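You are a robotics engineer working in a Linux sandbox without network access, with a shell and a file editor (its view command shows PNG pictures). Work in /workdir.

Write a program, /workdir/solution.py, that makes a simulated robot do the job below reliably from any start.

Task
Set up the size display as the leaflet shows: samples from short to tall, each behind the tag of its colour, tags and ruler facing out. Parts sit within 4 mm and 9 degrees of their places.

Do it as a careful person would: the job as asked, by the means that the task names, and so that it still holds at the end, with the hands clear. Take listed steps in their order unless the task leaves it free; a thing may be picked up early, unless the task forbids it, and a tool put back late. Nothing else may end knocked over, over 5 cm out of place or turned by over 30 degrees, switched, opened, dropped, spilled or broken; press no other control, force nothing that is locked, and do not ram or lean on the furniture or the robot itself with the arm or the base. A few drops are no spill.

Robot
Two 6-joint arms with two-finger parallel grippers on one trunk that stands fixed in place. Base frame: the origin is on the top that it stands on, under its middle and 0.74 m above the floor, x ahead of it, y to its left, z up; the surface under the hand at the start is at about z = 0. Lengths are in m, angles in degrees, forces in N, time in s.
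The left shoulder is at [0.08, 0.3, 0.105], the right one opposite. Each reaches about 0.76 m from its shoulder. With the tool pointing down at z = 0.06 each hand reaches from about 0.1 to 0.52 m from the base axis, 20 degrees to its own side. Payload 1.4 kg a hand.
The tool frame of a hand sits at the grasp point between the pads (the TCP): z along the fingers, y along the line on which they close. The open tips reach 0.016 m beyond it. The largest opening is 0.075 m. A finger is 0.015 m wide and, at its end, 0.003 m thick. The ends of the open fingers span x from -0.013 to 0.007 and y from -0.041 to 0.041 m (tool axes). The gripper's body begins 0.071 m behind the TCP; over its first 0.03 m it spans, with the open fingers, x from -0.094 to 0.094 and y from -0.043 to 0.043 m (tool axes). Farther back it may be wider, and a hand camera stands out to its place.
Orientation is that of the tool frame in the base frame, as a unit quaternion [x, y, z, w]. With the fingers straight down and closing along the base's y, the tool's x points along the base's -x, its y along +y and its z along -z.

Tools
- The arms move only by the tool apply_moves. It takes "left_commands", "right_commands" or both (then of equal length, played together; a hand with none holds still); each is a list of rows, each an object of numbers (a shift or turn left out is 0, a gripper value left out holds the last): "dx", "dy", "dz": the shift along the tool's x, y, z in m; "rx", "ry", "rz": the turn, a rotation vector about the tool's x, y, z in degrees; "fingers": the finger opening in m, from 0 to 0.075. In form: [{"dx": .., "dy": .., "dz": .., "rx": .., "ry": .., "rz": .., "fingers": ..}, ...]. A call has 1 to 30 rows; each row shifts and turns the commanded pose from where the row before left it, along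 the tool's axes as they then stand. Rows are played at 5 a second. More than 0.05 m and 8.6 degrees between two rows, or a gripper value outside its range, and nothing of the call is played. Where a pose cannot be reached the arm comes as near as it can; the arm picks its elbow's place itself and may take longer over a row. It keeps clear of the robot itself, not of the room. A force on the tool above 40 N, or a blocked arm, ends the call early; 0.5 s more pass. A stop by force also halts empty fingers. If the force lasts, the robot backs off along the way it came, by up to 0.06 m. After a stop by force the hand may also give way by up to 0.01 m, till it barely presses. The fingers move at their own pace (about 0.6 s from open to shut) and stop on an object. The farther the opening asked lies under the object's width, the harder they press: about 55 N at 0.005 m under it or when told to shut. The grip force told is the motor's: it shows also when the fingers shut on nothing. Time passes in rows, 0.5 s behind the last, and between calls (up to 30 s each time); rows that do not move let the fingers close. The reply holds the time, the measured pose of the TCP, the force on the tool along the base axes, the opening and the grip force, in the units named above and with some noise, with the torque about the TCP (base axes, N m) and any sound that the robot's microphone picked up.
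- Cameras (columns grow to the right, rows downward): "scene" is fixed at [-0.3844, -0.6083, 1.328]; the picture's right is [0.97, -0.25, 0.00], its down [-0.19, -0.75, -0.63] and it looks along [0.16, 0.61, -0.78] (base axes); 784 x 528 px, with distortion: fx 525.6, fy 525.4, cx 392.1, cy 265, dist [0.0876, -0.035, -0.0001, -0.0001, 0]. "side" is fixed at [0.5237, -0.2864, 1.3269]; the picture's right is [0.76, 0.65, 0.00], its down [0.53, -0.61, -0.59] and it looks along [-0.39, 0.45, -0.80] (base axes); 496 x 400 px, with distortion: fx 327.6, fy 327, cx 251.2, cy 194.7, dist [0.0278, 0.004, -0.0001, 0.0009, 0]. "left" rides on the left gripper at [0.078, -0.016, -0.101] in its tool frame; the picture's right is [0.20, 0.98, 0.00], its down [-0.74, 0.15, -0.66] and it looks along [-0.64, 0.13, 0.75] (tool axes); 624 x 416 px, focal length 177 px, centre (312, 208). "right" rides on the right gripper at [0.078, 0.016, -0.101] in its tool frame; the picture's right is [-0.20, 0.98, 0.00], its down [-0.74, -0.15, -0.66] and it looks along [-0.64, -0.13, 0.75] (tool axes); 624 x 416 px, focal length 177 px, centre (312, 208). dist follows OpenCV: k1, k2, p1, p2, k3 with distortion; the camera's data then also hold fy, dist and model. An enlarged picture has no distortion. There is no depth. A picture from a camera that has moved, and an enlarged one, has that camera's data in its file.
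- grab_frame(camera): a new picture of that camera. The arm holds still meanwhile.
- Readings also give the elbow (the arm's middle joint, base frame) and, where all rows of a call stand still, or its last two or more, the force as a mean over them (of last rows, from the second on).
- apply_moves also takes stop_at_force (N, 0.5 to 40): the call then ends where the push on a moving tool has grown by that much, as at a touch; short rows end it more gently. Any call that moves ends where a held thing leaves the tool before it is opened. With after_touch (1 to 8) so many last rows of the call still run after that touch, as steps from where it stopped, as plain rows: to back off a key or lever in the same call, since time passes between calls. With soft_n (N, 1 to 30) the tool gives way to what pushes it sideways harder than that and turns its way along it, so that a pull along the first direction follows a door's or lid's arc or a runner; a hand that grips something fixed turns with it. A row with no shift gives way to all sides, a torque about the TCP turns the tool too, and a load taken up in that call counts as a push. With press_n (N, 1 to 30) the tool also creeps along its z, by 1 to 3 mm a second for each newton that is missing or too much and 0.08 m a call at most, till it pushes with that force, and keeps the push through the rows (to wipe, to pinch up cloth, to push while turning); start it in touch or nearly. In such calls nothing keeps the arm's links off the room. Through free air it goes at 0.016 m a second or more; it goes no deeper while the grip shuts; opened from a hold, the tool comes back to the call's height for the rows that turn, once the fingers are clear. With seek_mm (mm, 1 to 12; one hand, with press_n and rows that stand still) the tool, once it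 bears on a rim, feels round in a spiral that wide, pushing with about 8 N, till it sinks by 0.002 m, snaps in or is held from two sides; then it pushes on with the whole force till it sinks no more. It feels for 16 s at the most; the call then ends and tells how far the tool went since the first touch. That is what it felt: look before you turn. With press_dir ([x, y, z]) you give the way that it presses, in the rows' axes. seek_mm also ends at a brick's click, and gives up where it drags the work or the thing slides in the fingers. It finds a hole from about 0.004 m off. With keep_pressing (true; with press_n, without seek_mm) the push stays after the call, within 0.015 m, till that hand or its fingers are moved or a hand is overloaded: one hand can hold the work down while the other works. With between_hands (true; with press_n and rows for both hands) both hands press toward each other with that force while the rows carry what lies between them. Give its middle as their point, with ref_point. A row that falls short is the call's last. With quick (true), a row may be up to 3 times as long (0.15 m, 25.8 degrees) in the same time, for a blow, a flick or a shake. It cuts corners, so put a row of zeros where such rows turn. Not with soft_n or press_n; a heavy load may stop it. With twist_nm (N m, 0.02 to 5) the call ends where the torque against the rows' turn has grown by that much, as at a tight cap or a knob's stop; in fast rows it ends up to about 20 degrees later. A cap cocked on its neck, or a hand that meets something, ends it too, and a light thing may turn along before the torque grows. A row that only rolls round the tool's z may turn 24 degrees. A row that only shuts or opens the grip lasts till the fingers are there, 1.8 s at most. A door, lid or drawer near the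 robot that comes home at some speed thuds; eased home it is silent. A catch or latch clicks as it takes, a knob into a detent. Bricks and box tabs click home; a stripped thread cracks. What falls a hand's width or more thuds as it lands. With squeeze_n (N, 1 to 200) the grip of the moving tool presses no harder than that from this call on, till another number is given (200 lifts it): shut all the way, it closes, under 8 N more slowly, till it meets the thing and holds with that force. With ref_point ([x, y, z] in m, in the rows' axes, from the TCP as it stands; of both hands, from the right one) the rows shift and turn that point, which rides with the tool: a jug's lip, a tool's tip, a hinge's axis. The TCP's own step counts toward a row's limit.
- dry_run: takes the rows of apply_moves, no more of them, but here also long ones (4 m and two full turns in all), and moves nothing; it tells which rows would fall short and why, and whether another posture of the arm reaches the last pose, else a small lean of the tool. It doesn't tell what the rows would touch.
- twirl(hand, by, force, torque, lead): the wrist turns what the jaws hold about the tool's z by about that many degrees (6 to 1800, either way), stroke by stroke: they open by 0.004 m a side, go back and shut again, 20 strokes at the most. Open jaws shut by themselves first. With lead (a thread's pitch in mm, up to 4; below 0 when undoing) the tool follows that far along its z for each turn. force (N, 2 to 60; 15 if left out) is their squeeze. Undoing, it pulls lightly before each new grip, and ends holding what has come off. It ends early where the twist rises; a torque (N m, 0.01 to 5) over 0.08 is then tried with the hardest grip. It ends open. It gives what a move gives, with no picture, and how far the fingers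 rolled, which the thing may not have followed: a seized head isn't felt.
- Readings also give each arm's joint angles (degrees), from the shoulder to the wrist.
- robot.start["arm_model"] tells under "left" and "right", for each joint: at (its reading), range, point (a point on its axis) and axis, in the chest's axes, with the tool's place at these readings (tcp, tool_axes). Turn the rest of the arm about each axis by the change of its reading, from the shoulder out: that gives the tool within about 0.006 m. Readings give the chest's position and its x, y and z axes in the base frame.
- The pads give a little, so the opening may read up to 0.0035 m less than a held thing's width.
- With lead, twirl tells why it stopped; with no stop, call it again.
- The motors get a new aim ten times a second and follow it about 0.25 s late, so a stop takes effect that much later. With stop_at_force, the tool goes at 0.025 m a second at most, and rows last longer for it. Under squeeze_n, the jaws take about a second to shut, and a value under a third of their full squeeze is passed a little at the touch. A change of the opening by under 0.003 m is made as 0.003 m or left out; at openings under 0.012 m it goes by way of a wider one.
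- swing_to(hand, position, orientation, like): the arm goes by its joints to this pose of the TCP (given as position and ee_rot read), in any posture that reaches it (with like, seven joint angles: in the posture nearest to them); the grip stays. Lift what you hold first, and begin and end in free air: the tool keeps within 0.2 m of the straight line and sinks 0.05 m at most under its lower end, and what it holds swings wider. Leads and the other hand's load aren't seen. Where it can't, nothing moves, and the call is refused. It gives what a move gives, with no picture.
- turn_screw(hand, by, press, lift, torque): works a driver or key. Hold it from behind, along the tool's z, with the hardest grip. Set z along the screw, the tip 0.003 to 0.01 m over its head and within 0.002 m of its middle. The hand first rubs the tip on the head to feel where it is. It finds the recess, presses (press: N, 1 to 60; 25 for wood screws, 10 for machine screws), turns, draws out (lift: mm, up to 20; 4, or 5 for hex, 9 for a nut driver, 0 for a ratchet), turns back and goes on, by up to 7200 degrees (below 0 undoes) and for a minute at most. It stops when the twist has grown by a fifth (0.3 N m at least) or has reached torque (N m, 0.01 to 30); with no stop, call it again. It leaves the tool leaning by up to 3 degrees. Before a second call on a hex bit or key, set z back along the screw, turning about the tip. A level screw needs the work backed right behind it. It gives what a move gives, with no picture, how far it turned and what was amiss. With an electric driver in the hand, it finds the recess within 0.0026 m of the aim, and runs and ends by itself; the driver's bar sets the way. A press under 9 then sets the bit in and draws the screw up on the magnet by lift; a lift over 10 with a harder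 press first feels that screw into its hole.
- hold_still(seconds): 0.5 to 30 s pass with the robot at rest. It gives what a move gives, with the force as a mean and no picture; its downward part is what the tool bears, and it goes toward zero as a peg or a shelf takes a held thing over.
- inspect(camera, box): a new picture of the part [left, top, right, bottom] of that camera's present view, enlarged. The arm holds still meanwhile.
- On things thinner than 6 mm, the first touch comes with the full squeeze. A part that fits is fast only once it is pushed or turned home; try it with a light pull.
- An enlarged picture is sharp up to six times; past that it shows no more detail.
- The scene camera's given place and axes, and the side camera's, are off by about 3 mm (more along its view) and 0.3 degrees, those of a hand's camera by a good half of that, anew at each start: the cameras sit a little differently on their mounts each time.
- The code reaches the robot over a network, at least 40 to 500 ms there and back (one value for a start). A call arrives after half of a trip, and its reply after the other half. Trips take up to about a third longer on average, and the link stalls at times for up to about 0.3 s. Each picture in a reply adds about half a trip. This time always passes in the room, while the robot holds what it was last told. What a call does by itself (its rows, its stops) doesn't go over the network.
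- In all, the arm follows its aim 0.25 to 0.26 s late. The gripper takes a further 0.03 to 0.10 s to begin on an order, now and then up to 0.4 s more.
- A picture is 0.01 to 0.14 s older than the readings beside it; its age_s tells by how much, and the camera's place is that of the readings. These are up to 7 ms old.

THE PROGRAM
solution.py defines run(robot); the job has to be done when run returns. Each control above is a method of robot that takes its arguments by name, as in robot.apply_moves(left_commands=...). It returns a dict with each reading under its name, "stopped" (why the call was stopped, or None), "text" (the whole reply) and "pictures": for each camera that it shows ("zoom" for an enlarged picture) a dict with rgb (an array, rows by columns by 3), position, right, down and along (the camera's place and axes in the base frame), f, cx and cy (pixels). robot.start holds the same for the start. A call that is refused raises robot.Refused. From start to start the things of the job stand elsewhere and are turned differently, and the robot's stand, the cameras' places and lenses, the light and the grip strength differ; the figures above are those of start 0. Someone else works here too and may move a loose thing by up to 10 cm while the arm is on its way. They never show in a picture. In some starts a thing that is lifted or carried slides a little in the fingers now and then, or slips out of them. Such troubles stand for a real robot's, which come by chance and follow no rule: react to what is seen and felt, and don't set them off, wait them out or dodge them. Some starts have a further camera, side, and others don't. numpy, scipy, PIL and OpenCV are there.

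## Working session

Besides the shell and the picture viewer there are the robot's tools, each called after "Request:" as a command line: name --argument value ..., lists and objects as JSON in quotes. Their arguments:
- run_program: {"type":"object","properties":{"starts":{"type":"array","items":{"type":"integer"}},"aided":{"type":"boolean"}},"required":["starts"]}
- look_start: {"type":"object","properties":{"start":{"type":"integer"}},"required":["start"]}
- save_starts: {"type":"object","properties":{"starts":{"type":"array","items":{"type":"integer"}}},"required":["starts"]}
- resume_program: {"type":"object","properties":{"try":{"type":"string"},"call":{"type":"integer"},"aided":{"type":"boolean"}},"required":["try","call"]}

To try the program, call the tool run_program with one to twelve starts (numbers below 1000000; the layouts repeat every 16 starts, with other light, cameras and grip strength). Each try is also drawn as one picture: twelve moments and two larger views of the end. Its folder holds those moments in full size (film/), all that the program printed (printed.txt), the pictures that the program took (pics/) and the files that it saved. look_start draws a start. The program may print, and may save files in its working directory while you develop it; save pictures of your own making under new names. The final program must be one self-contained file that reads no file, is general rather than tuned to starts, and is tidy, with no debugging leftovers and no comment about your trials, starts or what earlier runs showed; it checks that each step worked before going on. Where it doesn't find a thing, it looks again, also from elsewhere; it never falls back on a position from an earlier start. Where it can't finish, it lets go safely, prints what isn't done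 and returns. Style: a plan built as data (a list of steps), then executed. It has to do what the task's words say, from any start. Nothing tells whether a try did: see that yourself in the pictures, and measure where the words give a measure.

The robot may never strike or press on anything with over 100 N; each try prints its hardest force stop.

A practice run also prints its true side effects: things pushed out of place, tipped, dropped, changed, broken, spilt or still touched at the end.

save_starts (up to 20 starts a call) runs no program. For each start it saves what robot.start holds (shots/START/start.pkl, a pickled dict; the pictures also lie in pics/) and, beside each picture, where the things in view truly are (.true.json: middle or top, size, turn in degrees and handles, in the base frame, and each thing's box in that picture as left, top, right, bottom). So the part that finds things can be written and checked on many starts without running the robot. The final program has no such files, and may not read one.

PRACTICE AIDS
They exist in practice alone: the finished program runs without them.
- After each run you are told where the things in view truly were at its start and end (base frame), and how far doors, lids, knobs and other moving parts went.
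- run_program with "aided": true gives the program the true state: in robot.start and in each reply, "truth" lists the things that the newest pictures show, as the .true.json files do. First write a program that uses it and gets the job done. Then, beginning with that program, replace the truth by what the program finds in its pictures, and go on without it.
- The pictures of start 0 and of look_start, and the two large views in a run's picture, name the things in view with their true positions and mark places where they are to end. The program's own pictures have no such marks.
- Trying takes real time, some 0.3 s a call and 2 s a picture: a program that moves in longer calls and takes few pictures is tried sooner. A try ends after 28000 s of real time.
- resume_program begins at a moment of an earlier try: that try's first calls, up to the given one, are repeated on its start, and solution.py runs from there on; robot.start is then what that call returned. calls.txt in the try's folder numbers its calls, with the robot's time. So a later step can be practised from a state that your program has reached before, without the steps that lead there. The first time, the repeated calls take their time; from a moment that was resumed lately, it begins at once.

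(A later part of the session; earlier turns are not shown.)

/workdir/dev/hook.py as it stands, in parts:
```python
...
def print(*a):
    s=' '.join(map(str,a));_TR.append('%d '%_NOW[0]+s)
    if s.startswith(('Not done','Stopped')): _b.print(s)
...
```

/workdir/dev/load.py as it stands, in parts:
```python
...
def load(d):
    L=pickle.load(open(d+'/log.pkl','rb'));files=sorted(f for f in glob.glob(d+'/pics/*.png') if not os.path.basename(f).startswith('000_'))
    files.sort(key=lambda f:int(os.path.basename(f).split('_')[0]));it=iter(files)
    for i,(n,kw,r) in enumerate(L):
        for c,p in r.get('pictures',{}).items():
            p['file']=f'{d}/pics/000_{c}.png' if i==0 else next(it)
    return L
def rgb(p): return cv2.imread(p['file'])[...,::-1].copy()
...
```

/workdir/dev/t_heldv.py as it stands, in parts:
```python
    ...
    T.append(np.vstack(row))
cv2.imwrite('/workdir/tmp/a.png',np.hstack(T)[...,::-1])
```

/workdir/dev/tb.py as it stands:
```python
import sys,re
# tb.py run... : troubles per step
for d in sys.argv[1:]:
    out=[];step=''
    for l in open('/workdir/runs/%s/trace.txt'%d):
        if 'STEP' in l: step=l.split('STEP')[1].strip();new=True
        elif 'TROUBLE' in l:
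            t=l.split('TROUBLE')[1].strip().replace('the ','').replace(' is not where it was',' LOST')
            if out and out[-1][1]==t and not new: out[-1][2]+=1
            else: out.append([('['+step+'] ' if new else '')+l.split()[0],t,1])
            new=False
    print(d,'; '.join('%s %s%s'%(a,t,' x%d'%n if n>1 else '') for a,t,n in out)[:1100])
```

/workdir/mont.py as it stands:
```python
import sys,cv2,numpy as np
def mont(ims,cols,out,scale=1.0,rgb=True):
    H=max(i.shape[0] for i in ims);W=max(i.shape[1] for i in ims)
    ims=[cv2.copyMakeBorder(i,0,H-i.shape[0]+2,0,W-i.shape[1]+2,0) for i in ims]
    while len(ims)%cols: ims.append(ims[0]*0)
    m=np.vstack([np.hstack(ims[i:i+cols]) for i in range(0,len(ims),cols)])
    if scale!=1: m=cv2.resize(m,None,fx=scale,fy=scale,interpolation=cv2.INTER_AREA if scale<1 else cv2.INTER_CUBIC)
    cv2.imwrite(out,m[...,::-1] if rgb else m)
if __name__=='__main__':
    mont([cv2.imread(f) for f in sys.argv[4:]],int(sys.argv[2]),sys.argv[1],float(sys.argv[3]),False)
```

Request:
run_program --starts '[112,113,115,117,119,121,122]' --aided true

```text
start 112: the program ran to its end; ended at 1731 s after 1087 calls; force stops 0; side effects: none; picture: runs/023_start112/film.png
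truly, at the start (base frame, m): display board middle [0.307, 0.172, 0.014], turned -88.0 degrees; short ruler middle [0.207, 0.309, 0.087], turned -90.0 degrees; plinth middle [0.12, 0.539, 0.014], turned -10.0 degrees; key light middle [0.228, -0.188, 0.027], turned 173.0 degrees; size tag middle [0.207, 0.1, 0.032], turned -90.0 degrees; plinth middle [0.123, 0.42, 0.014], turned 108.0 degrees; pill capsule middle [0.407, 0.087, 0.034], turned 175.0 degrees; size tag middle [0.206, 0.259, 0.032], turned -90.0 degrees; plinth middle [0.382, 0.455, 0.014], turned 6.0 degrees; match case middle [0.144, -0.083, 0.042], turned 52.0 degrees; size tag middle [0.207, 0.047, 0.032], turned -90.0 degrees; plinth middle [0.42, 0.171, 0.014], turned -148.0 degrees; monocular middle [0.096, 0.068, 0.05], turned -26.0 degrees; size tag middle [0.206, 0.206, 0.032], turned -90.0 degrees; plinth middle [0.222, 0.436, 0.014], turned -36.0 degrees; penlight middle [0.321, -0.04, 0.066], turned -91.0 degrees
truly, at the end (base frame, m): display board middle [0.307, 0.172, 0.014], turned -88.0 degrees; short ruler middle [0.322, 0.307, 0.091], turned -88.0 degrees; plinth middle [0.324, 0.258, 0.034], turned -178.0 degrees; key light middle [0.324, 0.259, 0.057], turned 174.0 degrees; size tag middle [0.264, 0.256, 0.036], turned -88.0 degrees; plinth middle [0.33, 0.046, 0.034], turned 92.0 degrees; pill capsule middle [0.325, 0.206, 0.064], turned 102.0 degrees; size tag middle [0.266, 0.202, 0.036], turned -88.0 degrees; plinth middle [0.325, 0.205, 0.034], turned -88.0 degrees; match case middle [0.328, 0.152, 0.072], turned 39.0 degrees; size tag middle [0.268, 0.149, 0.036], turned -89.0 degrees; plinth middle [0.329, 0.098, 0.034], turned 92.0 degrees; monocular middle [0.328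, 0.098, 0.08], turned -83.0 degrees; size tag middle [0.269, 0.097, 0.036], turned -88.0 degrees; plinth middle [0.327, 0.151, 0.034], turned -88.0 degrees; penlight middle [0.33, 0.046, 0.091], turned -134.0 degrees
troubles 6

start 113: the program ran to its end; ended at 1757 s after 1035 calls; force stops 0; side effects: none; picture: runs/023_start113/film.png
truly, at the start (base frame, m): display board middle [0.332, 0.163, 0.014], turned -92.0 degrees; short ruler middle [0.218, 0.257, 0.087], turned -87.0 degrees; plinth middle [0.299, 0.47, 0.014], turned 0.0 degrees; key light middle [0.156, 0.129, 0.027], turned -115.0 degrees; size tag middle [0.229, 0.048, 0.032], turned -87.0 degrees; plinth middle [0.259, 0.381, 0.014], turned -133.0 degrees; pill capsule middle [0.439, 0.05, 0.034], turned 150.0 degrees; size tag middle [0.22, 0.207, 0.032], turned -87.0 degrees; plinth middle [0.486, 0.405, 0.014], turned -150.0 degrees; match case middle [0.104, 0.029, 0.042], turned 151.0 degrees; size tag middle [0.232, -0.005, 0.032], turned -87.0 degrees; plinth middle [0.458, 0.484, 0.014], turned -67.0 degrees; monocular middle [0.16, -0.067, 0.05], turned -153.0 degrees; size tag middle [0.223, 0.154, 0.032], turned -87.0 degrees; plinth middle [0.201, 0.477, 0.014], turned 88.0 degrees; penlight middle [0.308, -0.122, 0.066], turned -108.0 degrees
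truly, at the end (base frame, m): display board middle [0.332, 0.162, 0.014], turned -92.0 degrees; short ruler middle [0.354, 0.297, 0.091], turned -92.0 degrees; plinth middle [0.352, 0.194, 0.034], turned -92.0 degrees; key light middle [0.353, 0.248, 0.057], turned -43.0 degrees; size tag middle [0.294, 0.248, 0.036], turned -92.0 degrees; plinth middle [0.35, 0.141, 0.034], turned 178.0 degrees; pill capsule middle [0.352, 0.195, 0.064], turned 148.0 degrees; size tag middle [0.292, 0.195, 0.036], turned -92.0 degrees; plinth middle [0.347, 0.034, 0.034], turned 88.0 degrees; match case middle [0.35, 0.141, 0.072], turned 133.0 degrees; size tag middle [0.291, 0.142, 0.036], turned -92.0 degrees; plinth middle [0.349, 0.087, 0.034], turned 178.0 degrees; monocular middle [0.348, 0.087, 0.08], turned 174.0 degrees; size tag middle [0.289, 0.089, 0.036], turned -92.0 degrees; plinth middle [0.354, 0.247, 0.034], turned 178.0 degrees; penlight middle [0.347, 0.034, 0.091], turned -65.0 degrees
troubles 4

start 115: the program ran to its end; ended at 2407 s after 1276 calls; force stops 0; side effects: none; picture: runs/023_start115/film.png
truly, at the start (base frame, m): display board middle [0.342, 0.284, 0.014], turned 83.0 degrees; short ruler middle [0.153, 0.359, 0.087], turned -85.0 degrees; plinth middle [-0.022, 0.228, 0.014], turned -86.0 degrees; key light middle [0.223, -0.098, 0.027], turned -168.0 degrees; size tag middle [0.168, 0.15, 0.032], turned -85.0 degrees; plinth middle [0.447, 0.491, 0.014], turned 22.0 degrees; pill capsule middle [0.23, 0.178, 0.034], turned -25.0 degrees; size tag middle [0.155, 0.309, 0.032], turned -85.0 degrees; plinth middle [0.049, 0.455, 0.014], turned -159.0 degrees; match case middle [0.235, 0.111, 0.042],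 turned -3.0 degrees; size tag middle [0.173, 0.097, 0.032], turned -85.0 degrees; plinth middle [0.134, 0.511, 0.014], turned -149.0 degrees; monocular middle [0.112, -0.054, 0.05], turned -123.0 degrees; size tag middle [0.16, 0.256, 0.032], turned -85.0 degrees; plinth middle [0.312, 0.488, 0.014], turned -6.0 degrees; penlight middle [0.251, 0.018, 0.066], turned -90.0 degrees
truly, at the end (base frame, m): display board middle [0.342, 0.284, 0.014], turned 83.0 degrees; short ruler middle [0.306, 0.152, 0.091], turned 83.0 degrees; plinth middle [0.326, 0.308, 0.034], turned 173.0 degrees; key light middle [0.311, 0.202, 0.057], turned -86.0 degrees; size tag middle [0.372, 0.195, 0.036], turned 83.0 degrees; plinth middle [0.331, 0.36, 0.034], turned 83.0 degrees; pill capsule middle [0.318, 0.254, 0.064], turned -33.0 degrees; size tag middle [0.153, 0.309, 0.032], turned -85.0 degrees; plinth middle [0.431, 0.401, 0.032], turned 0.0 degrees; match case middle [0.325, 0.307, 0.072], turned -71.0 degrees; size tag middle [0.384, 0.299, 0.036], turned 83.0 degrees; plinth middle [0.312, 0.201, 0.034], turned 83.0 degrees; monocular middle [0.331, 0.361, 0.08], turned 79.0 degrees; size tag middle [0.391, 0.353, 0.036], turned 83.0 degrees; plinth middle [0.318, 0.254, 0.034], turned -7.0 degrees; penlight middle [0.251, 0.018, 0.066], turned -90.0 degrees
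Not done: plinth 5, as it is out of reach.
Not done: penlight, as plinth 5 is not in place.
Not done: pill capsule's tag, as it is out of reach.
troubles 4

start 117: the program ran to its end; ended at 1817 s after 1156 calls; force stops 0; side effects: none; picture: runs/023_start117/film.png
truly, at the start (base frame, m): display board middle [0.33, 0.04, 0.014], turned -83.0 degrees; short ruler middle [0.207, 0.165, 0.087], turned -90.0 degrees; plinth middle [0.15, 0.364, 0.014], turned 26.0 degrees; key light middle [0.157, -0.172, 0.027], turned -156.0 degrees; size tag middle [0.205, -0.044, 0.032], turned -90.0 degrees; plinth middle [0.114, 0.141, 0.014], turned 172.0 degrees; pill capsule middle [0.454, -0.284, 0.034], turned 127.0 degrees; size tag middle [0.205, 0.115, 0.032], turned -90.0 degrees; plinth middle [0.349, 0.26, 0.014], turned -37.0 degrees; match case middle [0.087, -0.04, 0.042], turned 68.0 degrees; size tag middle [0.205, -0.097, 0.032], turned -90.0 degrees; plinth middle [0.42, 0.285, 0.014], turned 80.0 degrees; monocular middle [0.116, -0.112, 0.05], turned -30.0 degrees; size tag middle [0.205, 0.062, 0.032], turned -90.0 degrees; plinth middle [0.338, 0.366, 0.014], turned 39.0 degrees; penlight middle [0.305, -0.195, 0.066], turned -90.0 degrees
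truly, at the end (base frame, m): display board middle [0.33, 0.04, 0.014], turned -83.0 degrees; short ruler middle [0.334, 0.176, 0.091], turned -83.0 degrees; plinth middle [0.364, -0.084, 0.034], turned -173.0 degrees; key light middle [0.339, 0.126, 0.057], turned 122.0 degrees; size tag middle [0.28, 0.119, 0.036], turned -84.0 degrees; plinth middle [0.357, -0.032, 0.034], turned 97.0 degrees; pill capsule middle [0.346, 0.073, 0.064], turned -106.0 degrees; size tag middle [0.286, 0.067, 0.036], turned -83.0 degrees; plinth middle [0.346, 0.074, 0.034], turned -83.0 degrees; match case middle [0.351, 0.023, 0.072], turned -14.0 degrees; size tag middle [0.293, 0.014, 0.036], turned -83.0 degrees; plinth middle [0.351, 0.022, 0.034], turned -83.0 degrees; monocular middle [0.357, -0.032, 0.08], turned 22.0 degrees; size tag middle [0.299, -0.037, 0.036], turned -83.0 degrees; plinth middle [0.339, 0.126, 0.034], turned 7.0 degrees; penlight middle [0.363, -0.085, 0.091], turned -63.0 degrees
troubles 10

start 119: the program ran to its end; ended at 1534 s after 965 calls; force stops 0; side effects: none; picture: runs/023_start119/film.png
truly, at the start (base frame, m): display board middle [0.417, 0.235, 0.014], turned -81.0 degrees; short ruler middle [0.234, 0.416, 0.087], turned -77.0 degrees; plinth middle [0.168, 0.265, 0.014], turned 152.0 degrees; key light middle [0.424, -0.145, 0.027], turned 138.0 degrees; size tag middle [0.281, 0.213, 0.032], turned -77.0 degrees; plinth middle [0.55, 0.461, 0.014], turned 101.0 degrees; pill capsule middle [0.136, 0.191, 0.034], turned -112.0 degrees; size tag middle [0.244, 0.367, 0.032], turned -77.0 degrees; plinth middle [0.146, 0.406, 0.014], turned 130.0 degrees; match case middle [0.23, -0.082, 0.042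], turned -48.0 degrees; size tag middle [0.293, 0.161, 0.032], turned -77.0 degrees; plinth middle [0.448, 0.567, 0.014], turned 175.0 degrees; monocular middle [0.166, 0.011, 0.05], turned -43.0 degrees; size tag middle [0.256, 0.316, 0.032], turned -77.0 degrees; plinth middle [0.386, 0.515, 0.014], turned 80.0 degrees; penlight middle [0.389, -0.012, 0.066], turned -80.0 degrees
truly, at the end (base frame, m): display board middle [0.417, 0.235, 0.014], turned -81.0 degrees; short ruler middle [0.412, 0.37, 0.09], turned -81.0 degrees; plinth middle [0.457, 0.112, 0.034], turned -171.0 degrees; key light middle [0.422, 0.321, 0.057], turned -108.0 degrees; size tag middle [0.363, 0.312, 0.036], turned -81.0 degrees; plinth middle [0.448, 0.165, 0.034], turned 9.0 degrees; pill capsule middle [0.432, 0.269, 0.064], turned -164.0 degrees; size tag middle [0.372, 0.259, 0.036], turned -81.0 degrees; plinth middle [0.439, 0.217, 0.034], turned -81.0 degrees; match case middle [0.439, 0.217, 0.072], turned -39.0 degrees; size tag middle [0.381, 0.207, 0.036], turned -81.0 degrees; plinth middle [0.431, 0.269, 0.034], turned 99.0 degrees; monocular middle [0.448, 0.164, 0.08], turned -65.0 degrees; size tag middle [0.39, 0.155, 0.036], turned -81.0 degrees; plinth middle [0.422, 0.321, 0.034], turned -81.0 degrees; penlight middle [0.456, 0.112, 0.091], turned -86.0 degrees
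troubles 2

start 121: the program ran to its end; ended at 1469 s after 888 calls; force stops 0; side effects: none; picture: runs/023_start121/film.png
truly, at the start (base frame, m): display board middle [0.4, 0.33, 0.014], turned -90.0 degrees; short ruler middle [0.271, 0.538, 0.087], turned -85.0 degrees; plinth middle [0.483, 0.555, 0.014], turned 19.0 degrees; key light middle [0.483, 0.003, 0.027], turned 6.0 degrees; size tag middle [0.289, 0.33, 0.032], turned -85.0 degrees; plinth middle [0.365, 0.654, 0.014], turned -171.0 degrees; pill capsule middle [0.313, -0.032, 0.034], turned 72.0 degrees; size tag middle [0.274, 0.488, 0.032], turned -85.0 degrees; plinth middle [0.41, 0.561, 0.014], turned -94.0 degrees; match case middle [0.465, 0.084, 0.042], turned -130.0 degrees; size tag middle [0.294, 0.277, 0.032], turned -85.0 degrees; plinth middle [0.188, 0.614, 0.014], turned -133.0 degrees; monocular middle [0.493, 0.263, 0.05], turned 32.0 degrees; size tag middle [0.279, 0.436, 0.032], turned -85.0 degrees; plinth middle [0.2, 0.321, 0.014], turned 125.0 degrees; penlight middle [0.318, 0.106, 0.066], turned -80.0 degrees
truly, at the end (base frame, m): display board middle [0.4, 0.33, 0.014], turned -90.0 degrees; short ruler middle [0.418, 0.465, 0.091], turned -90.0 degrees; plinth middle [0.419, 0.256, 0.034], turned -90.0 degrees; key light middle [0.419, 0.414, 0.057], turned 96.0 degrees; size tag middle [0.36, 0.415, 0.036], turned -90.0 degrees; plinth middle [0.37, 0.749, 0.014], turned -169.0 degrees; pill capsule middle [0.419, 0.361, 0.064], turned 57.0 degrees; size tag middle [0.36, 0.361, 0.036], turned -90.0 degrees; plinth middle [0.419, 0.309, 0.034], turned -90.0 degrees; match case middle [0.419, 0.309, 0.072], turned -131.0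 degrees; size tag middle [0.359, 0.309, 0.036], turned -90.0 degrees; plinth middle [0.419, 0.414, 0.034], turned -90.0 degrees; monocular middle [0.419, 0.256, 0.08], turned 61.0 degrees; size tag middle [0.36, 0.257, 0.036], turned -90.0 degrees; plinth middle [0.419, 0.361, 0.034], turned -90.0 degrees; penlight middle [0.318, 0.106, 0.066], turned -80.0 degrees
Not done: plinth 5, as it is out of reach.
Not done: penlight, as plinth 5 is not in place.
troubles 1

start 122: the program ran to its end; ended at 1633 s after 893 calls; force stops 0; side effects: none; picture: runs/023_start122/film.png
truly, at the start (base frame, m): display board middle [0.394, 0.352, 0.014], turned -99.0 degrees; short ruler middle [0.257, 0.465, 0.087], turned -90.0 degrees; plinth middle [0.285, 0.65, 0.014], turned -75.0 degrees; key light middle [0.386, -0.005, 0.027], turned -176.0 degrees; size tag middle [0.255, 0.256, 0.032], turned -90.0 degrees; plinth middle [0.108, 0.547, 0.014], turned 51.0 degrees; pill capsule middle [0.495, 0.101, 0.034], turned 130.0 degrees; size tag middle [0.255, 0.415, 0.032], turned -90.0 degrees; plinth middle [0.157, 0.246, 0.014], turned -63.0 degrees; match case middle [0.128, 0.128, 0.042], turned 39.0 degrees; size tag middle [0.255, 0.203, 0.032], turned -90.0 degrees; plinth middle [0.368, 0.621, 0.014], turned 21.0 degrees; monocular middle [0.572, 0.074, 0.05], turned -140.0 degrees; plinth middle [0.171, 0.434, 0.014], turned 102.0 degrees; penlight middle [0.355, 0.105, 0.066], turned -90.0 degrees; size tag middle [0.255, 0.309, 0.032], turned -90.0 degrees
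truly, at the end (base frame, m): display board middle [0.394, 0.352, 0.014], turned -99.0 degrees; short ruler middle [0.433, 0.482, 0.091], turned -99.0 degrees; plinth middle [0.418, 0.381, 0.034], turned -9.0 degrees; key light middle [0.425, 0.433, 0.057], turned -110.0 degrees; size tag middle [0.367, 0.443, 0.036], turned -99.0 degrees; plinth middle [0.426, 0.433, 0.034], turned 81.0 degrees; pill capsule middle [0.417, 0.38, 0.064], turned 135.0 degrees; size tag middle [0.358, 0.39, 0.036], turned -99.0 degrees; plinth middle [0.394, 0.223, 0.034], turned -9.0 degrees; match case middle [0.409, 0.329, 0.072], turned 14.0 degrees; size tag middle [0.351, 0.338, 0.036], turned -99.0 degrees; plinth middle [0.41, 0.329, 0.034], turned 81.0 degrees; monocular middle [0.401, 0.276, 0.08], turned -90.0 degrees; size tag middle [0.343, 0.286, 0.036], turned -99.0 degrees; plinth middle [0.402, 0.276, 0.034], turned -99.0 degrees; penlight middle [0.393, 0.223, 0.091], turned -55.0 degrees
troubles 2
```

```bash
cd /workdir/dev; python3 tb.py 023_start{112,113,115,117,119,121,122}; awk '/STEP plinth 5/{f=1} f{print; n++} n>30{exit}' ../runs/023_start115/trace.txt | cut -c1-170; grep -n "again\|TROUBLE" ../runs/023_start121/trace.txt
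```

```text
023_start112 [plinth 1] 298 left arm stopped short (stopped in row 12 (left hand): held thing left tool; commanded pose is now measured one); [ruler] 726 ruler did not go in x3; [penlight's tag] 1011 penlight's tag did not go in x2
023_start113 [key light's tag] 757 key light's tag did not go in; [pill capsule's tag] 803 display board LOST x2; [monocular's tag] 943 monocular's tag did not go in
023_start115 [plinth 3] 340 left arm stopped short (stopped in row 18 (left hand): held thing left tool; commanded pose is now measured one); 402 left hand did not get to its place x3
023_start117 [penlight] 672 penlight did not go in; 709 penlight missed its seat; 730 penlight did not go in; 732 there is no room to set penlight down x3; 761 right arm stopped short (stopped in row 9 (right hand): held thing left tool; commanded pose is now measured one); 833 penlight did not go in; [ruler] 899 ruler did not go in; [penlight's tag] 1109 penlight's tag did not go in
023_start119 [match case's tag] 680 tag rack LOST x2
023_start121 [plinth 2] 259 plinth LOST
023_start122 [plinth 1] 230 plinth LOST; [key light's tag] 700 key light's tag did not go in
523 STEP plinth 5
538   again plinth [0.21, 0.19] [14.8 -2.4 -0.   0.  -0.  55.3]
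542   again plinth [0.2] [  2.4  -1.9   0.   -0.   -0.  -10.2]
546   again plinth [0.17] [  2.4  -1.8   0.   -0.   -0.  -10.8]
562   again plinth [0.19] [ -2.9  -1.1   0.   -0.    0.  -15.2]
566   again plinth [0.19] [ -3.4  -1.    0.    0.    0.  -15.2]
570   again plinth [0.16] [ -1.4   0.5   0.    0.   -0.  -10.7]
584   again plinth [0.21] [-2.2 -2.4 -0.  -0.  -0.   0. ]
588   again plinth [0.2, 0.21] [-2.9 -2.7 -0.   0.  -0.   3.2]
594   again plinth [0.22, 0.19] [ 4.5 19.8  0.  -0.  -0.  17.6]
607   again plinth [0.27, 0.42, 0.16] [ -8.3 -17.7  18.3  64.9  75.4  76. ]
611   again plinth [0.22, 0.34, 0.18] [ -7.3 -14.7  15.5  67.8  75.5  72.6]
615   again plinth [0.23, 0.34, 0.17] [ 19.3 -14.9  15.4  73.3 -62.2 -64.6]
631   again plinth [0.22, 0.24, 0.14] [ -2.4  -3.8  18.   37.9 105.4 105. ]
635   again plinth [0.17, 0.22, 0.15] [ -1.9  -3.9  18.3  36.6 106.  105.9]
641   again plinth [0.19, 0.21, 0.16] [ 1.4 24.4 18.3 86.4 30.3 29.5]
659   again plinth [0.11, 0.26, 0.2] [-17.7 -11.4  16.8  68.6  72.6  70.7]
665   again plinth [0.13, 0.35, 0.22] [  9.6  -8.1  16.9  70.7 -65.5 -66.7]
671   again plinth [0.17, 0.34, 0.22] [  9.7  -8.3  17.1  70.4 -65.6 -66.6]
701   again plinth [0.1, 0.17, 0.13] [-10.    0.7  18.2  28.3 113.4 111.6]
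707   again plinth [0.17, 0.18, 0.12] [-7.1 21.6 18.4 78.5 48.5 50.1]
713   again plinth [0.12, 0.18, 0.12] [-12.    2.6  18.5  36.5 107.6 105. ]
874    plinth 5 [0.56, 0.52, 0.4, 0.4, 0.38, 0.37, 0.35, 0.32, 0.29, 0.28]
874 STEP plinth 5
874 STEP key light
874   take key light [ 216.5 -101.2    0. ] left 0.84 8 26 True
882    see key light 0.86 60 [ 0.4 -1.5 -0.8  0.1  0.1 -0. ] 0
888    land [ 1.2 -0.1  1.3  0.1  0.2 -0.1]
889    width 24.299999999999997 25.8
892    held 0.79 34 [ 0.1  0.6  1.  -0.5 -0.4  0.1] 0 0.79
892   entry 0.09 [-7.8  7.8  0. ] [-12.7 -12.7   0. ] in tool [-0.9  0.5  0.1]
63:259   TROUBLE the plinth is not where it was
64:274   again plinth [0.34, 0.12, 0.06, 0.35, 0.17, 0.13, 0.01] [ 8.6 96.9 18.  68.7 72.7 72.8]
65:278   again plinth [0.3, 0.12, 0.1, 0.32, 0.15, 0.14, 0.01] [ 9.2 96.8 15.2 70.3 72.5 72. ]
66:282   again plinth [0.27, 0.12, 0.1, 0.32, 0.15, 0.15, 0.01] [ 9.4 96.5 15.  70.2 72.4 72.5]
127:413   again plinth [0.3, 0.45, 0.18] [ 19.7   8.4  17.6  54.8 -90.2 -88.3]
128:419   again plinth [0.25, 0.44, 0.23] [ 18.6   6.2  18.1  54.5 -90.1 -88.7]
129:423   again plinth [0.37, 0.25] [ 19.6   7.9  17.2  54.3 -90.1 -89.2]
130:438   again plinth [0.35, 0.24] [  -4.3  -19.3   17.9   38.  -103.9 -103.3]
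131:445   again plinth [0.36, 0.21] [  -4.8  -19.5   17.1   37.2 -104.5 -104.3]
132:449   again plinth [0.37, 0.21] [-21.2   4.4  17.3  87.6  27.   27. ]
133:465   again plinth [0.31, 0.51, 0.2] [ 11.1 -22.5  18.   60.  -84.6 -82.2]
```

View /workdir/runs/023_start115/film.png

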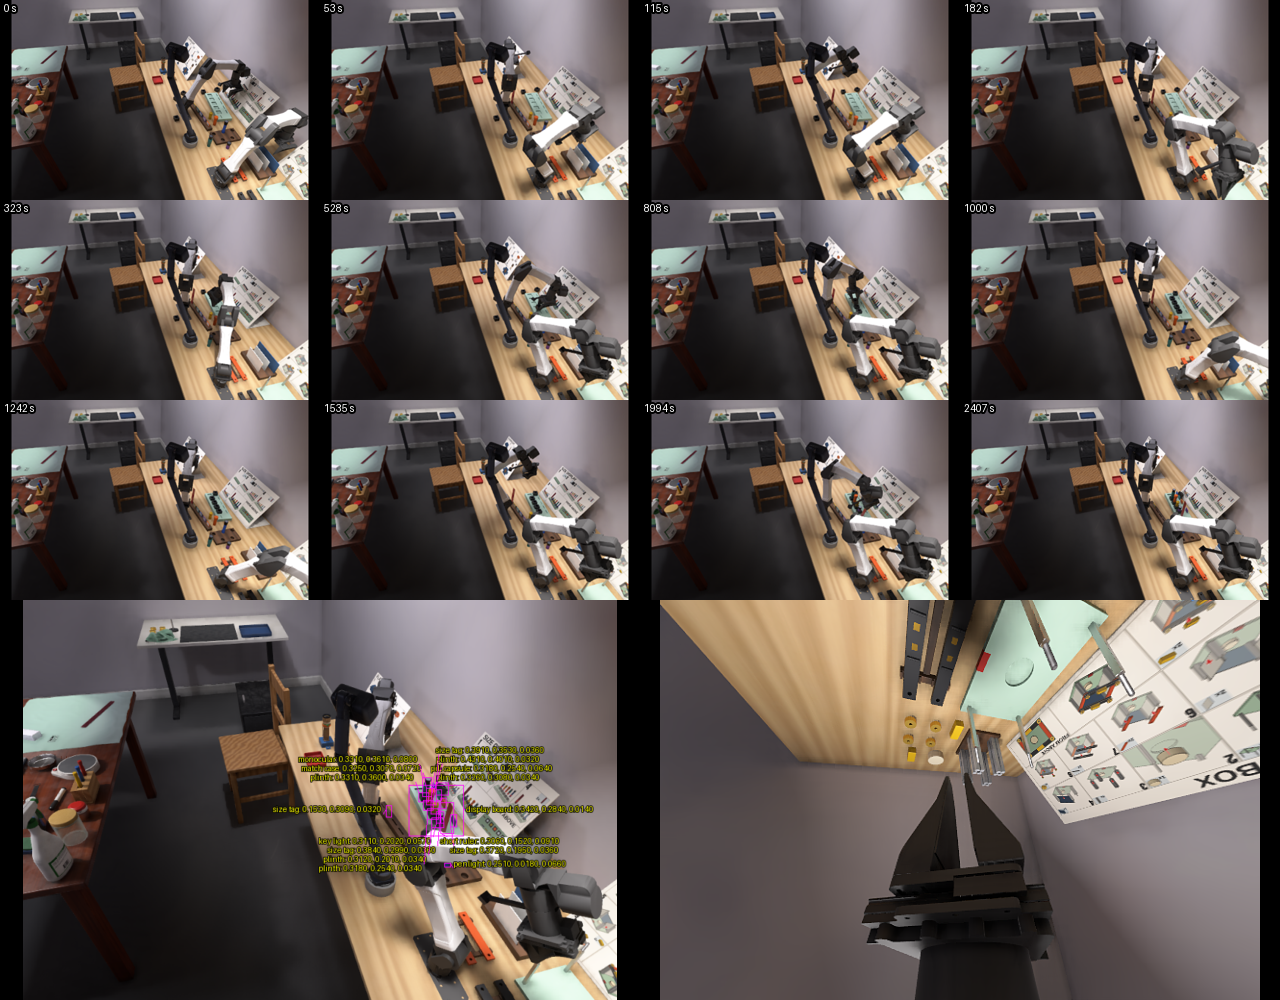

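```bash
cd /workdir/dev; cat > t_slip.py <<'E'
from load import *
for d,c in zip(sys.argv[1::2],map(int,sys.argv[2::2])):
    L=pickle.load(open(f'/workdir/runs/{d}/log.pkl','rb'));print(d)
    for i in range(c-9,c+2):
        n,kw,r=L[i];h='right' if 'right_commands' in kw or kw.get('hand')=='right' else 'left'
        if n in('apply_moves','swing_to'): print(' ',i,n,len(kw.get(h+'_commands',[])),r.get('clock'),r.get(h+'_position'),r.get(h+'_width'),r.get(h+'_grasp_force'),r.get(h+'_ft_force'),[ (k,v) for k,v in r.items() if 'sound' in k or 'hear' in k],(r.get('stopped') or '')[:40])
E
python3 t_slip.py 023_start112 298 023_start115 340 023_start117 761; awk '$1>=285 && $1<=330' ../runs/023_start112/trace.txt | cut -c1-150
```

```text
023_start112
  289 apply_moves 4 532.6 [0.1169, 0.5396, 0.0329] 0.0521 0.1 [-0.1, 0.4, -0.3] [] 
  290 apply_moves 4 534.2 [0.1195, 0.5407, 0.0351] 0.0521 0.2 [-1.4, -1.0, 0.2] [] 
  291 apply_moves 4 535.8 [0.117, 0.5418, 0.0346] 0.0521 0.1 [0.7, 0.0, 1.2] [] 
  292 apply_moves 1 536.9 [0.117, 0.5417, 0.0346] 0.0351 55.0 [0.7, -0.6, 1.5] [] 
  294 apply_moves 6 539.2 [0.1175, 0.5398, 0.0487] 0.0351 55.2 [-0.8, -0.2, -1.8] [] 
  296 swing_to 0 540.6 [0.1175, 0.5402, 0.0484] 0.0351 55.4 [-0.1, -0.6, -0.6] [] 
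  298 apply_moves 30 544.5 [0.2182, 0.5098, 0.0663] 0.0 39.9 [-2.8, -1.6, -1.9] [] stopped in row 12 (left hand): the held 
  299 apply_moves 4 546.0 [0.2175, 0.5082, 0.0674] 0.0 40.4 [0.3, 0.0, 0.0] [] 
023_start115
  331 apply_moves 4 640.8 [0.0438, 0.4522, 0.0302] 0.0521 0.0 [-0.1, 1.1, 1.1] [] 
  332 apply_moves 1 642.6 [0.0438, 0.4521, 0.0301] 0.0351 58.6 [-1.5, 0.4, 1.3] [] 
  334 apply_moves 6 645.3 [0.0454, 0.4522, 0.0451] 0.0351 59.2 [-0.1, -0.2, -1.4] [] 
  336 swing_to 0 647.4 [0.0452, 0.4524, 0.0449] 0.0351 59.1 [0.3, 0.3, 0.0] [] 
  338 apply_moves 30 655.1 [0.2816, 0.4869, 0.0997] 0.0351 58.4 [-0.5, 0.6, -0.7] [] 
  340 apply_moves 20 659.8 [0.3243, 0.3152, 0.0775] 0.0 45.1 [-0.1, 0.7, 0.3] [] stopped in row 18 (left hand): the held 
  341 swing_to 0 661.1 [0.3244, 0.3153, 0.0774] 0.0 45.0 [-0.3, 0.8, -0.1] [] 
023_start117
  752 apply_moves 9 1199.0 [0.1307, -0.0041, 0.1177] 0.0397 0.0 [-0.7, -1.7, -1.6] [] 
  753 apply_moves 4 1200.5 [0.1304, 0.0021, 0.1194] 0.0397 0.0 [0.1, -2.0, -1.1] [] 
  754 apply_moves 4 1202.1 [0.1307, 0.0006, 0.1191] 0.0397 0.0 [-0.3, 0.9, 0.8] [] 
  755 apply_moves 1 1203.3 [0.1309, -0.0008, 0.1185] 0.0227 57.7 [1.0, 1.1, 1.4] [] 
  757 apply_moves 6 1205.4 [0.1311, -0.0037, 0.1315] 0.0227 58.1 [-0.3, 0.4, -1.3] [] 
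  759 swing_to 0 1206.9 [0.1309, -0.0038, 0.1312] 0.0227 58.0 [-0.8, 0.2, -0.7] [] 
  761 apply_moves 28 1210.2 [0.1521, -0.002, 0.1795] 0.0 44.7 [-1.8, 0.4, -1.8] [] stopped in row 9 (right hand): the held 
  762 swing_to 0 1211.2 [0.1519, -0.0018, 0.1791] 0.0 44.3 [-0.3, 0.2, 0.2] [] 
291    land [-0.2  0.7 -0.2 -0.  -0.2 -0.4]
292    width 35.1 36.0
295    held 0.96 67 [ 1.7 -0.7 -0.4  0.1 -0.1  0.1] 0 0.96
295   entry 0.16 [ 18. -18.   0.] [ 9.  9. -0.] in tool [ 0.7  0.7 -0.1]
298   TROUBLE the left arm stopped short (stopped in row 12 (left hand): the held thing left the tool; the commanded pose is now the measured one)
311   again plinth [0.64, 0.14, 0.09, 0.28, 0.14, 0.1, 0.04] [-45.4  19.6   0.4  -0.   -0.   59.7]
311   take plinth [173.3 530.2   0.4] left 1.51 8 36 True
317    see plinth 0.98 88 [ 1.6  0.4 -0.6  0.  -0.1 -0.8] 0
322    land [ 0.6 -0.1 -0.2 -0.1  0.2 -0.1]
323    width 35.0 36.0
326    held 0.86 59 [ 0.6 -0.7 -0.9 -0.1 -0.4 -0.1] 0 0.86
326   entry 0.17 [ 18. -18.   0.] [ 9.  9. -0.] in tool [ 0.7  0.7 -0.1]
```

```bash
cd /workdir; sed -n 292,301p runs/023_start112/calls.txt | cut -c1-140; python3 - <<'E'
import pickle
L=pickle.load(open('/workdir/runs/023_start112/log.pkl','rb'))
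open('/workdir/solution.py','w').write('''ROWS=%r
def run(robot):
    print(robot.start.get('left_width'))
    r=robot.apply_moves(left_commands=ROWS)
    print(r['stopped'],r['left_width'],r['left_position'])
'''%L[298][1]['left_commands'])
E
```

```text
292 536.9 s apply_moves
293 537.2 s dry_run
294 539.2 s apply_moves
295 539.4 s inspect
296 540.6 s swing_to
297 541.4 s dry_run
298 544.5 s apply_moves
299 546.0 s apply_moves
300 547.1 s swing_to
301 547.4 s dry_run
```

Request:
resume_program --try "023_start112" --call 295 --aided true

```text
start 112: the program ran to its end; ended at 543 s after 1 calls; force stops 0; side effects: none; picture: runs/024_start112/film.png
truly, at the start (base frame, m): display board middle [0.307, 0.172, 0.014], turned -88.0 degrees; short ruler middle [0.207, 0.309, 0.087], turned -90.0 degrees; plinth middle [0.12, 0.539, 0.014], turned -10.0 degrees; key light middle [0.228, -0.188, 0.027], turned 173.0 degrees; size tag middle [0.207, 0.1, 0.032], turned -90.0 degrees; plinth middle [0.123, 0.42, 0.014], turned 108.0 degrees; pill capsule middle [0.407, 0.087, 0.034], turned 175.0 degrees; size tag middle [0.206, 0.259, 0.032], turned -90.0 degrees; plinth middle [0.382, 0.455, 0.014], turned 6.0 degrees; match case middle [0.144, -0.083, 0.042], turned 52.0 degrees; size tag middle [0.207, 0.047, 0.032], turned -90.0 degrees; plinth middle [0.42, 0.171, 0.014], turned -148.0 degrees; monocular middle [0.096, 0.068, 0.05], turned -26.0 degrees; size tag middle [0.206, 0.206, 0.032], turned -90.0 degrees; plinth middle [0.222, 0.436, 0.014], turned -36.0 degrees; penlight middle [0.321, -0.04, 0.066], turned -91.0 degrees
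truly, at the end (base frame, m): display board middle [0.307, 0.172, 0.014], turned -88.0 degrees; short ruler middle [0.207, 0.309, 0.087], turned -90.0 degrees; plinth middle [0.176, 0.534, 0.014], turned -65.0 degrees; key light middle [0.228, -0.188, 0.027], turned 173.0 degrees; size tag middle [0.207, 0.1, 0.032], turned -90.0 degrees; plinth middle [0.123, 0.42, 0.014], turned 108.0 degrees; pill capsule middle [0.407, 0.087, 0.034], turned 175.0 degrees; size tag middle [0.206, 0.259, 0.032], turned -90.0 degrees; plinth middle [0.382, 0.455, 0.014], turned 6.0 degrees; match case middle [0.144, -0.083, 0.042], turned 52.0 degrees; size tag middle [0.207, 0.047, 0.032], turned -90.0 degrees; plinth middle [0.42, 0.171, 0.014], turned -148.0 degrees; monocular middle [0.096, 0.068, 0.05], turned -26.0 degrees; size tag middle [0.206, 0.206, 0.032], turned -90.0 degrees; plinth middle [0.222, 0.436, 0.014], turned -36.0 degrees; penlight middle [0.321, -0.04, 0.066], turned -91.0 degrees
0.0351
stopped in row 12 (left hand): the held thing left the tool; the commanded pose is now the measured one 0.0 [0.215, 0.5134, 0.0711]
```

```bash
cd /workdir/dev; export OMP_NUM_THREADS=1; awk '$1>=255 && $1<=284' ../runs/023_start121/trace.txt | cut -c1-150; python3 - <<'E'
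from load import *
L=load('/workdir/runs/023_start121')
ims=[]
for i in list(range(258,283))+list(range(405,424)):
    for p in L[i][2].get('pictures',{}).values():
        im=cv2.resize(rgb(p),(468,312));cv2.putText(im,str(i),(5,20),0,.7,(255,0,255),2);ims.append(im)
ims=ims[:9]
while len(ims)%3: ims.append(ims[0]*0)
cv2.imwrite('/workdir/tmp/a.png',np.vstack([np.hstack(ims[k:k+3]) for k in range(0,len(ims),3)])[...,::-1])
E
```

```text
255    see display board 0.87 148 [ 0.9  1.3  0.9  0.1 -0.  -0. ] 0
255    see plinth 0.96 71 [ 1.8 -0.3 -1.3 -0.3 -0.3 -0.2] 0
255 STEP plinth 2
255   take plinth [386.3 648.4  -0.3] left 1.67 16 36 True
259   TROUBLE the plinth is not where it was
274   again plinth [0.34, 0.12, 0.06, 0.35, 0.17, 0.13, 0.01] [ 8.6 96.9 18.  68.7 72.7 72.8]
278   again plinth [0.3, 0.12, 0.1, 0.32, 0.15, 0.14, 0.01] [ 9.2 96.8 15.2 70.3 72.5 72. ]
282   again plinth [0.27, 0.12, 0.1, 0.32, 0.15, 0.15, 0.01] [ 9.4 96.5 15.  70.2 72.4 72.5]
282   take plinth [218.1 317.1   0.1] left 1.71 16 36 True
```

View /workdir/tmp/a.png

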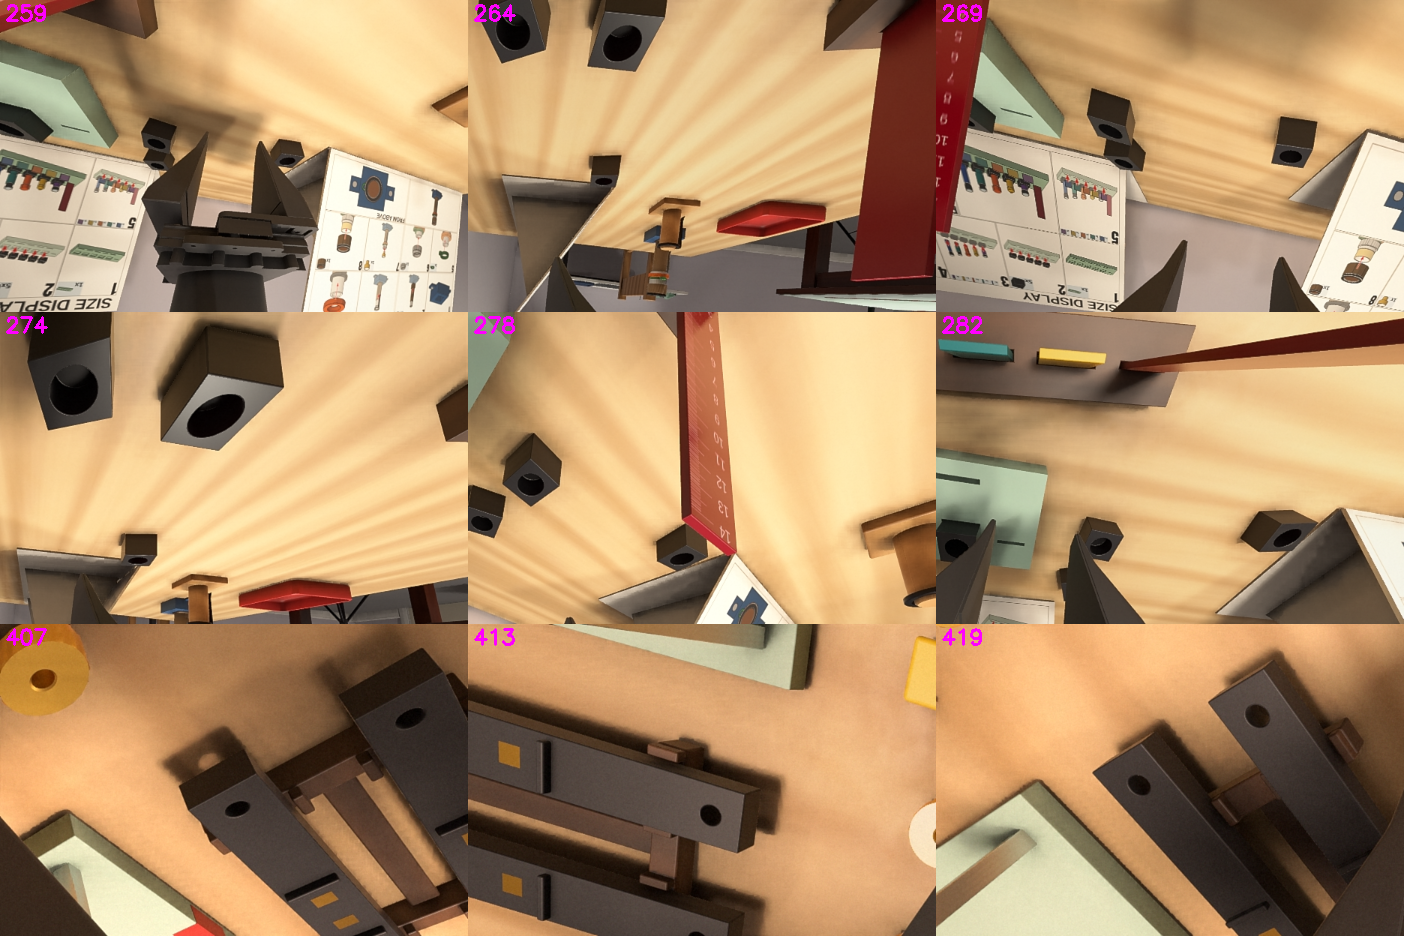

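```bash
cd /workdir; cat src/45_search.py
```

```text
# ---------------------------------------------------------------- finding things

CELL = 5 * MM
GRID = np.stack(np.meshgrid(np.arange(-0.05, 0.78, CELL), np.arange(-1.2, 1.2, CELL), [0.0], indexing="ij"), -1)[:, :, 0]


def tally(views, points, colour):
    """How many views show the colour at each point, and how many have the point in sight."""
    shown = np.array([view.shows(points) for view in views])
    return [np.count_nonzero(shown & wanted, axis=0) for wanted in (colour, SEEN)]


def votes(views, points, colour):
    agree, asked = tally(views, points, colour)
    return agree / (asked + 1)


def matches(maps, template, yaws):
    """How well a template (a function of x and y, with a layer for each map) matches at each cell and yaw."""
    span = np.arange(-60, 61) * CELL
    offsets = np.stack(np.meshgrid(span, span, indexing="ij"), -1)
    return np.stack([sum(cv2.filter2D(image.astype(np.float32), -1, layer, borderType=cv2.BORDER_CONSTANT) for image, layer
                         in zip(maps, template(*np.moveaxis(offsets @ turn(Z, yaw)[:2, :2], -1, 0)))) for yaw in yaws], -1)


def best_match(scores, yaws):
    i, j, k = np.unravel_index(scores.argmax(), scores.shape)
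    return standing(*GRID[i, j, :2], yaws[k])


def best_oblong(image, shape):
    """Where the top of a block covers most of a map over GRID, with least of it around."""
    def template(x, y):
        beyond = np.maximum(np.abs(x) - shape.solids[0].half[X], np.abs(y) - shape.solids[0].half[Y])
        inner, ring = beyond < 0, (beyond >= 0) & (beyond < 0.025)
        return [inner / inner.sum() - 0.6 * ring / ring.sum()]

    yaws = np.arange(0, 180, 3) * DEG
    return best_match(matches([image], template, yaws), yaws)


def best_views(views, shape, pose, things, count=6):
    """The views that show most of a thing at this pose."""
    points = apply(pose, (shape.corners[::3] + shape.corners.mean(0)) / 2)
    worth = []
    for view in views:
        seen = view.shows(points) > 0
        if seen.any():
            seen &= ~view.hidden(points, things)
        ray = points[0] - view.camera[:3, 3]
        slant = min(norm(unit(ray)[:2]), 0.55) ** 2     # from straight above, things glare and their sides fade
        worth.append(seen.mean() ** 2 * np.sqrt(view.f) / norm(ray) * slant)
    return [views[k] for k in np.argsort(worth)[::-1][:count] if worth[k] > 0]


def sliding(pose, along, yaw, up=0.3 * MM, tilt=0.1 * DEG):
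    """The covariance of the twist of a thing that may have slid and turned on a level top."""
    return spread_in(shift(*-pose[:3, 3]) @ pose, [along, along, up, tilt, tilt, yaw])


def settle(shape, views, pose, things, reach=10 * MM, yaw=10 * DEG):
    """Fit a thing that rests near this pose to the views that show it best."""
    views = best_views(views, shape, pose, things)
    if not views:
        return Fit(pose, 0, 0, np.zeros((6, 6)))
    loose = (1.5 * MM, 2 * DEG) if lying(pose) else ()
    return fit(shape, views, pose, sliding(pose, reach, yaw, *loose), things, reach, slack=2 * MM)


def search(shape, views, rest, things, allowed, tries=5):
    """Fits of a thing that rests in this way on one of the allowed cells, the best first."""
    body = apply(rest, np.vstack([solid.corners for solid in shape.solids if solid.colour == shape.colour]))
    rest = shift(*-body.mean(0)[:2]) @ rest
    low, high = body[:, Z].min(), body[:, Z].max()
    scores = []
    for colour in (DARK, BLACK) if shape.colour == BLACK else (shape.colour,):
        image = np.zeros(allowed.shape)
        image[allowed] = np.mean([votes(views, GRID[allowed] + UP * (low + t * (high - low)), colour) for t in (0.3, 0.55, 0.8)], 0)
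        about = ndimage.uniform_filter(image, 17) / (ndimage.uniform_filter(allowed * 1.0, 17) + 1e-6)
        scores.append(ndimage.gaussian_filter(image, 1) - about * (1.5 if colour & DARK else 0.5))
    image = np.max(scores, axis=0)
    peaks = (image == ndimage.maximum_filter(image, 7)) & (image > 0.06) & allowed
    for thing in things:
        peaks[peaks] = thing.distance(GRID[peaks] + UP * (low + high) / 2) > 2 * MM
    yaws = np.arange(0, 360, 30) if lying(rest) else np.arange(0, 360 // shape.turns, 30) if shape.turns else [0]
    fits = []
    for x, y, _ in GRID[peaks][np.argsort(-image[peaks])[:tries]]:
        fits.append(max((settle(shape, views, standing(x, y, yaw * DEG) @ rest, things, yaw=15 * DEG if len(yaws) > 1 else 1e-4)
                         for yaw in yaws), key=merit))
    return sorted(fits, key=merit, reverse=True)


def rests(shape):
    """The ways in which a part may have come to rest: standing, or lying on its side."""
    radius = (shape.solids[0].corners[:, Y].max() + shape.corners[:, Y].max()) / 2
    return [np.eye(4), turn(X, np.pi / 2) @ shift(y=radius)]


def merit(seen):
    return seen.support * seen.count / (seen.count + 15)


def find_leaflets(views, things):
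    """A leaflet is a leaning sheet of print with none beside, above or below it."""
    heights = np.array([-0.03, 0.03, 0.09, 0.15, 0.21, 0.26, 0.33])      # along the sheet
    levels = apply(LEAFLET_LEAN, UP * heights[:, None])

    def template(x, y):
        for height, (_, back, _) in zip(heights, levels):
            line = np.abs(y - back) < CELL
            sheet, beside = line & (np.abs(x) < 0.2), line & (np.abs(x) > 0.22) & (np.abs(x) < 0.27)
            yield (sheet / sheet.sum() - 0.7 * beside / beside.sum()) / 5 if 0 < height < 0.297 else -0.3 * sheet / sheet.sum()

    yaws, found = np.arange(-102, -77, 3) * DEG, []
    scores = matches([votes(views, GRID + UP * z, PRINT) for z in levels[:, Z]], template, yaws)
    while scores.max() > 0.35:
        pose = best_match(scores, yaws)
        scores[norm(GRID - pose[:3, 3]) < 0.35] = 0
        rough = [settle(LEAFLET, views, pose @ LEAFLET_LEAN @ shift(x), things, 50 * MM, 4 * DEG) for x in (0, -0.07, 0.07, -0.14, 0.14)]
        seen = max((settle(LEAFLET, views, seen.pose, things, 25 * MM, 4 * DEG) for seen in rough), key=merit)
        print("  leaflet", seen.pose[:2, 3] / MM, round(heading(seen.pose) / DEG), round(seen.support, 2), seen.count)  # dbg
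        if seen.support > 0.42:
            found.append(Thing("leaflet", LEAFLET, seen.pose, berth=8 * MM))
    return found
```

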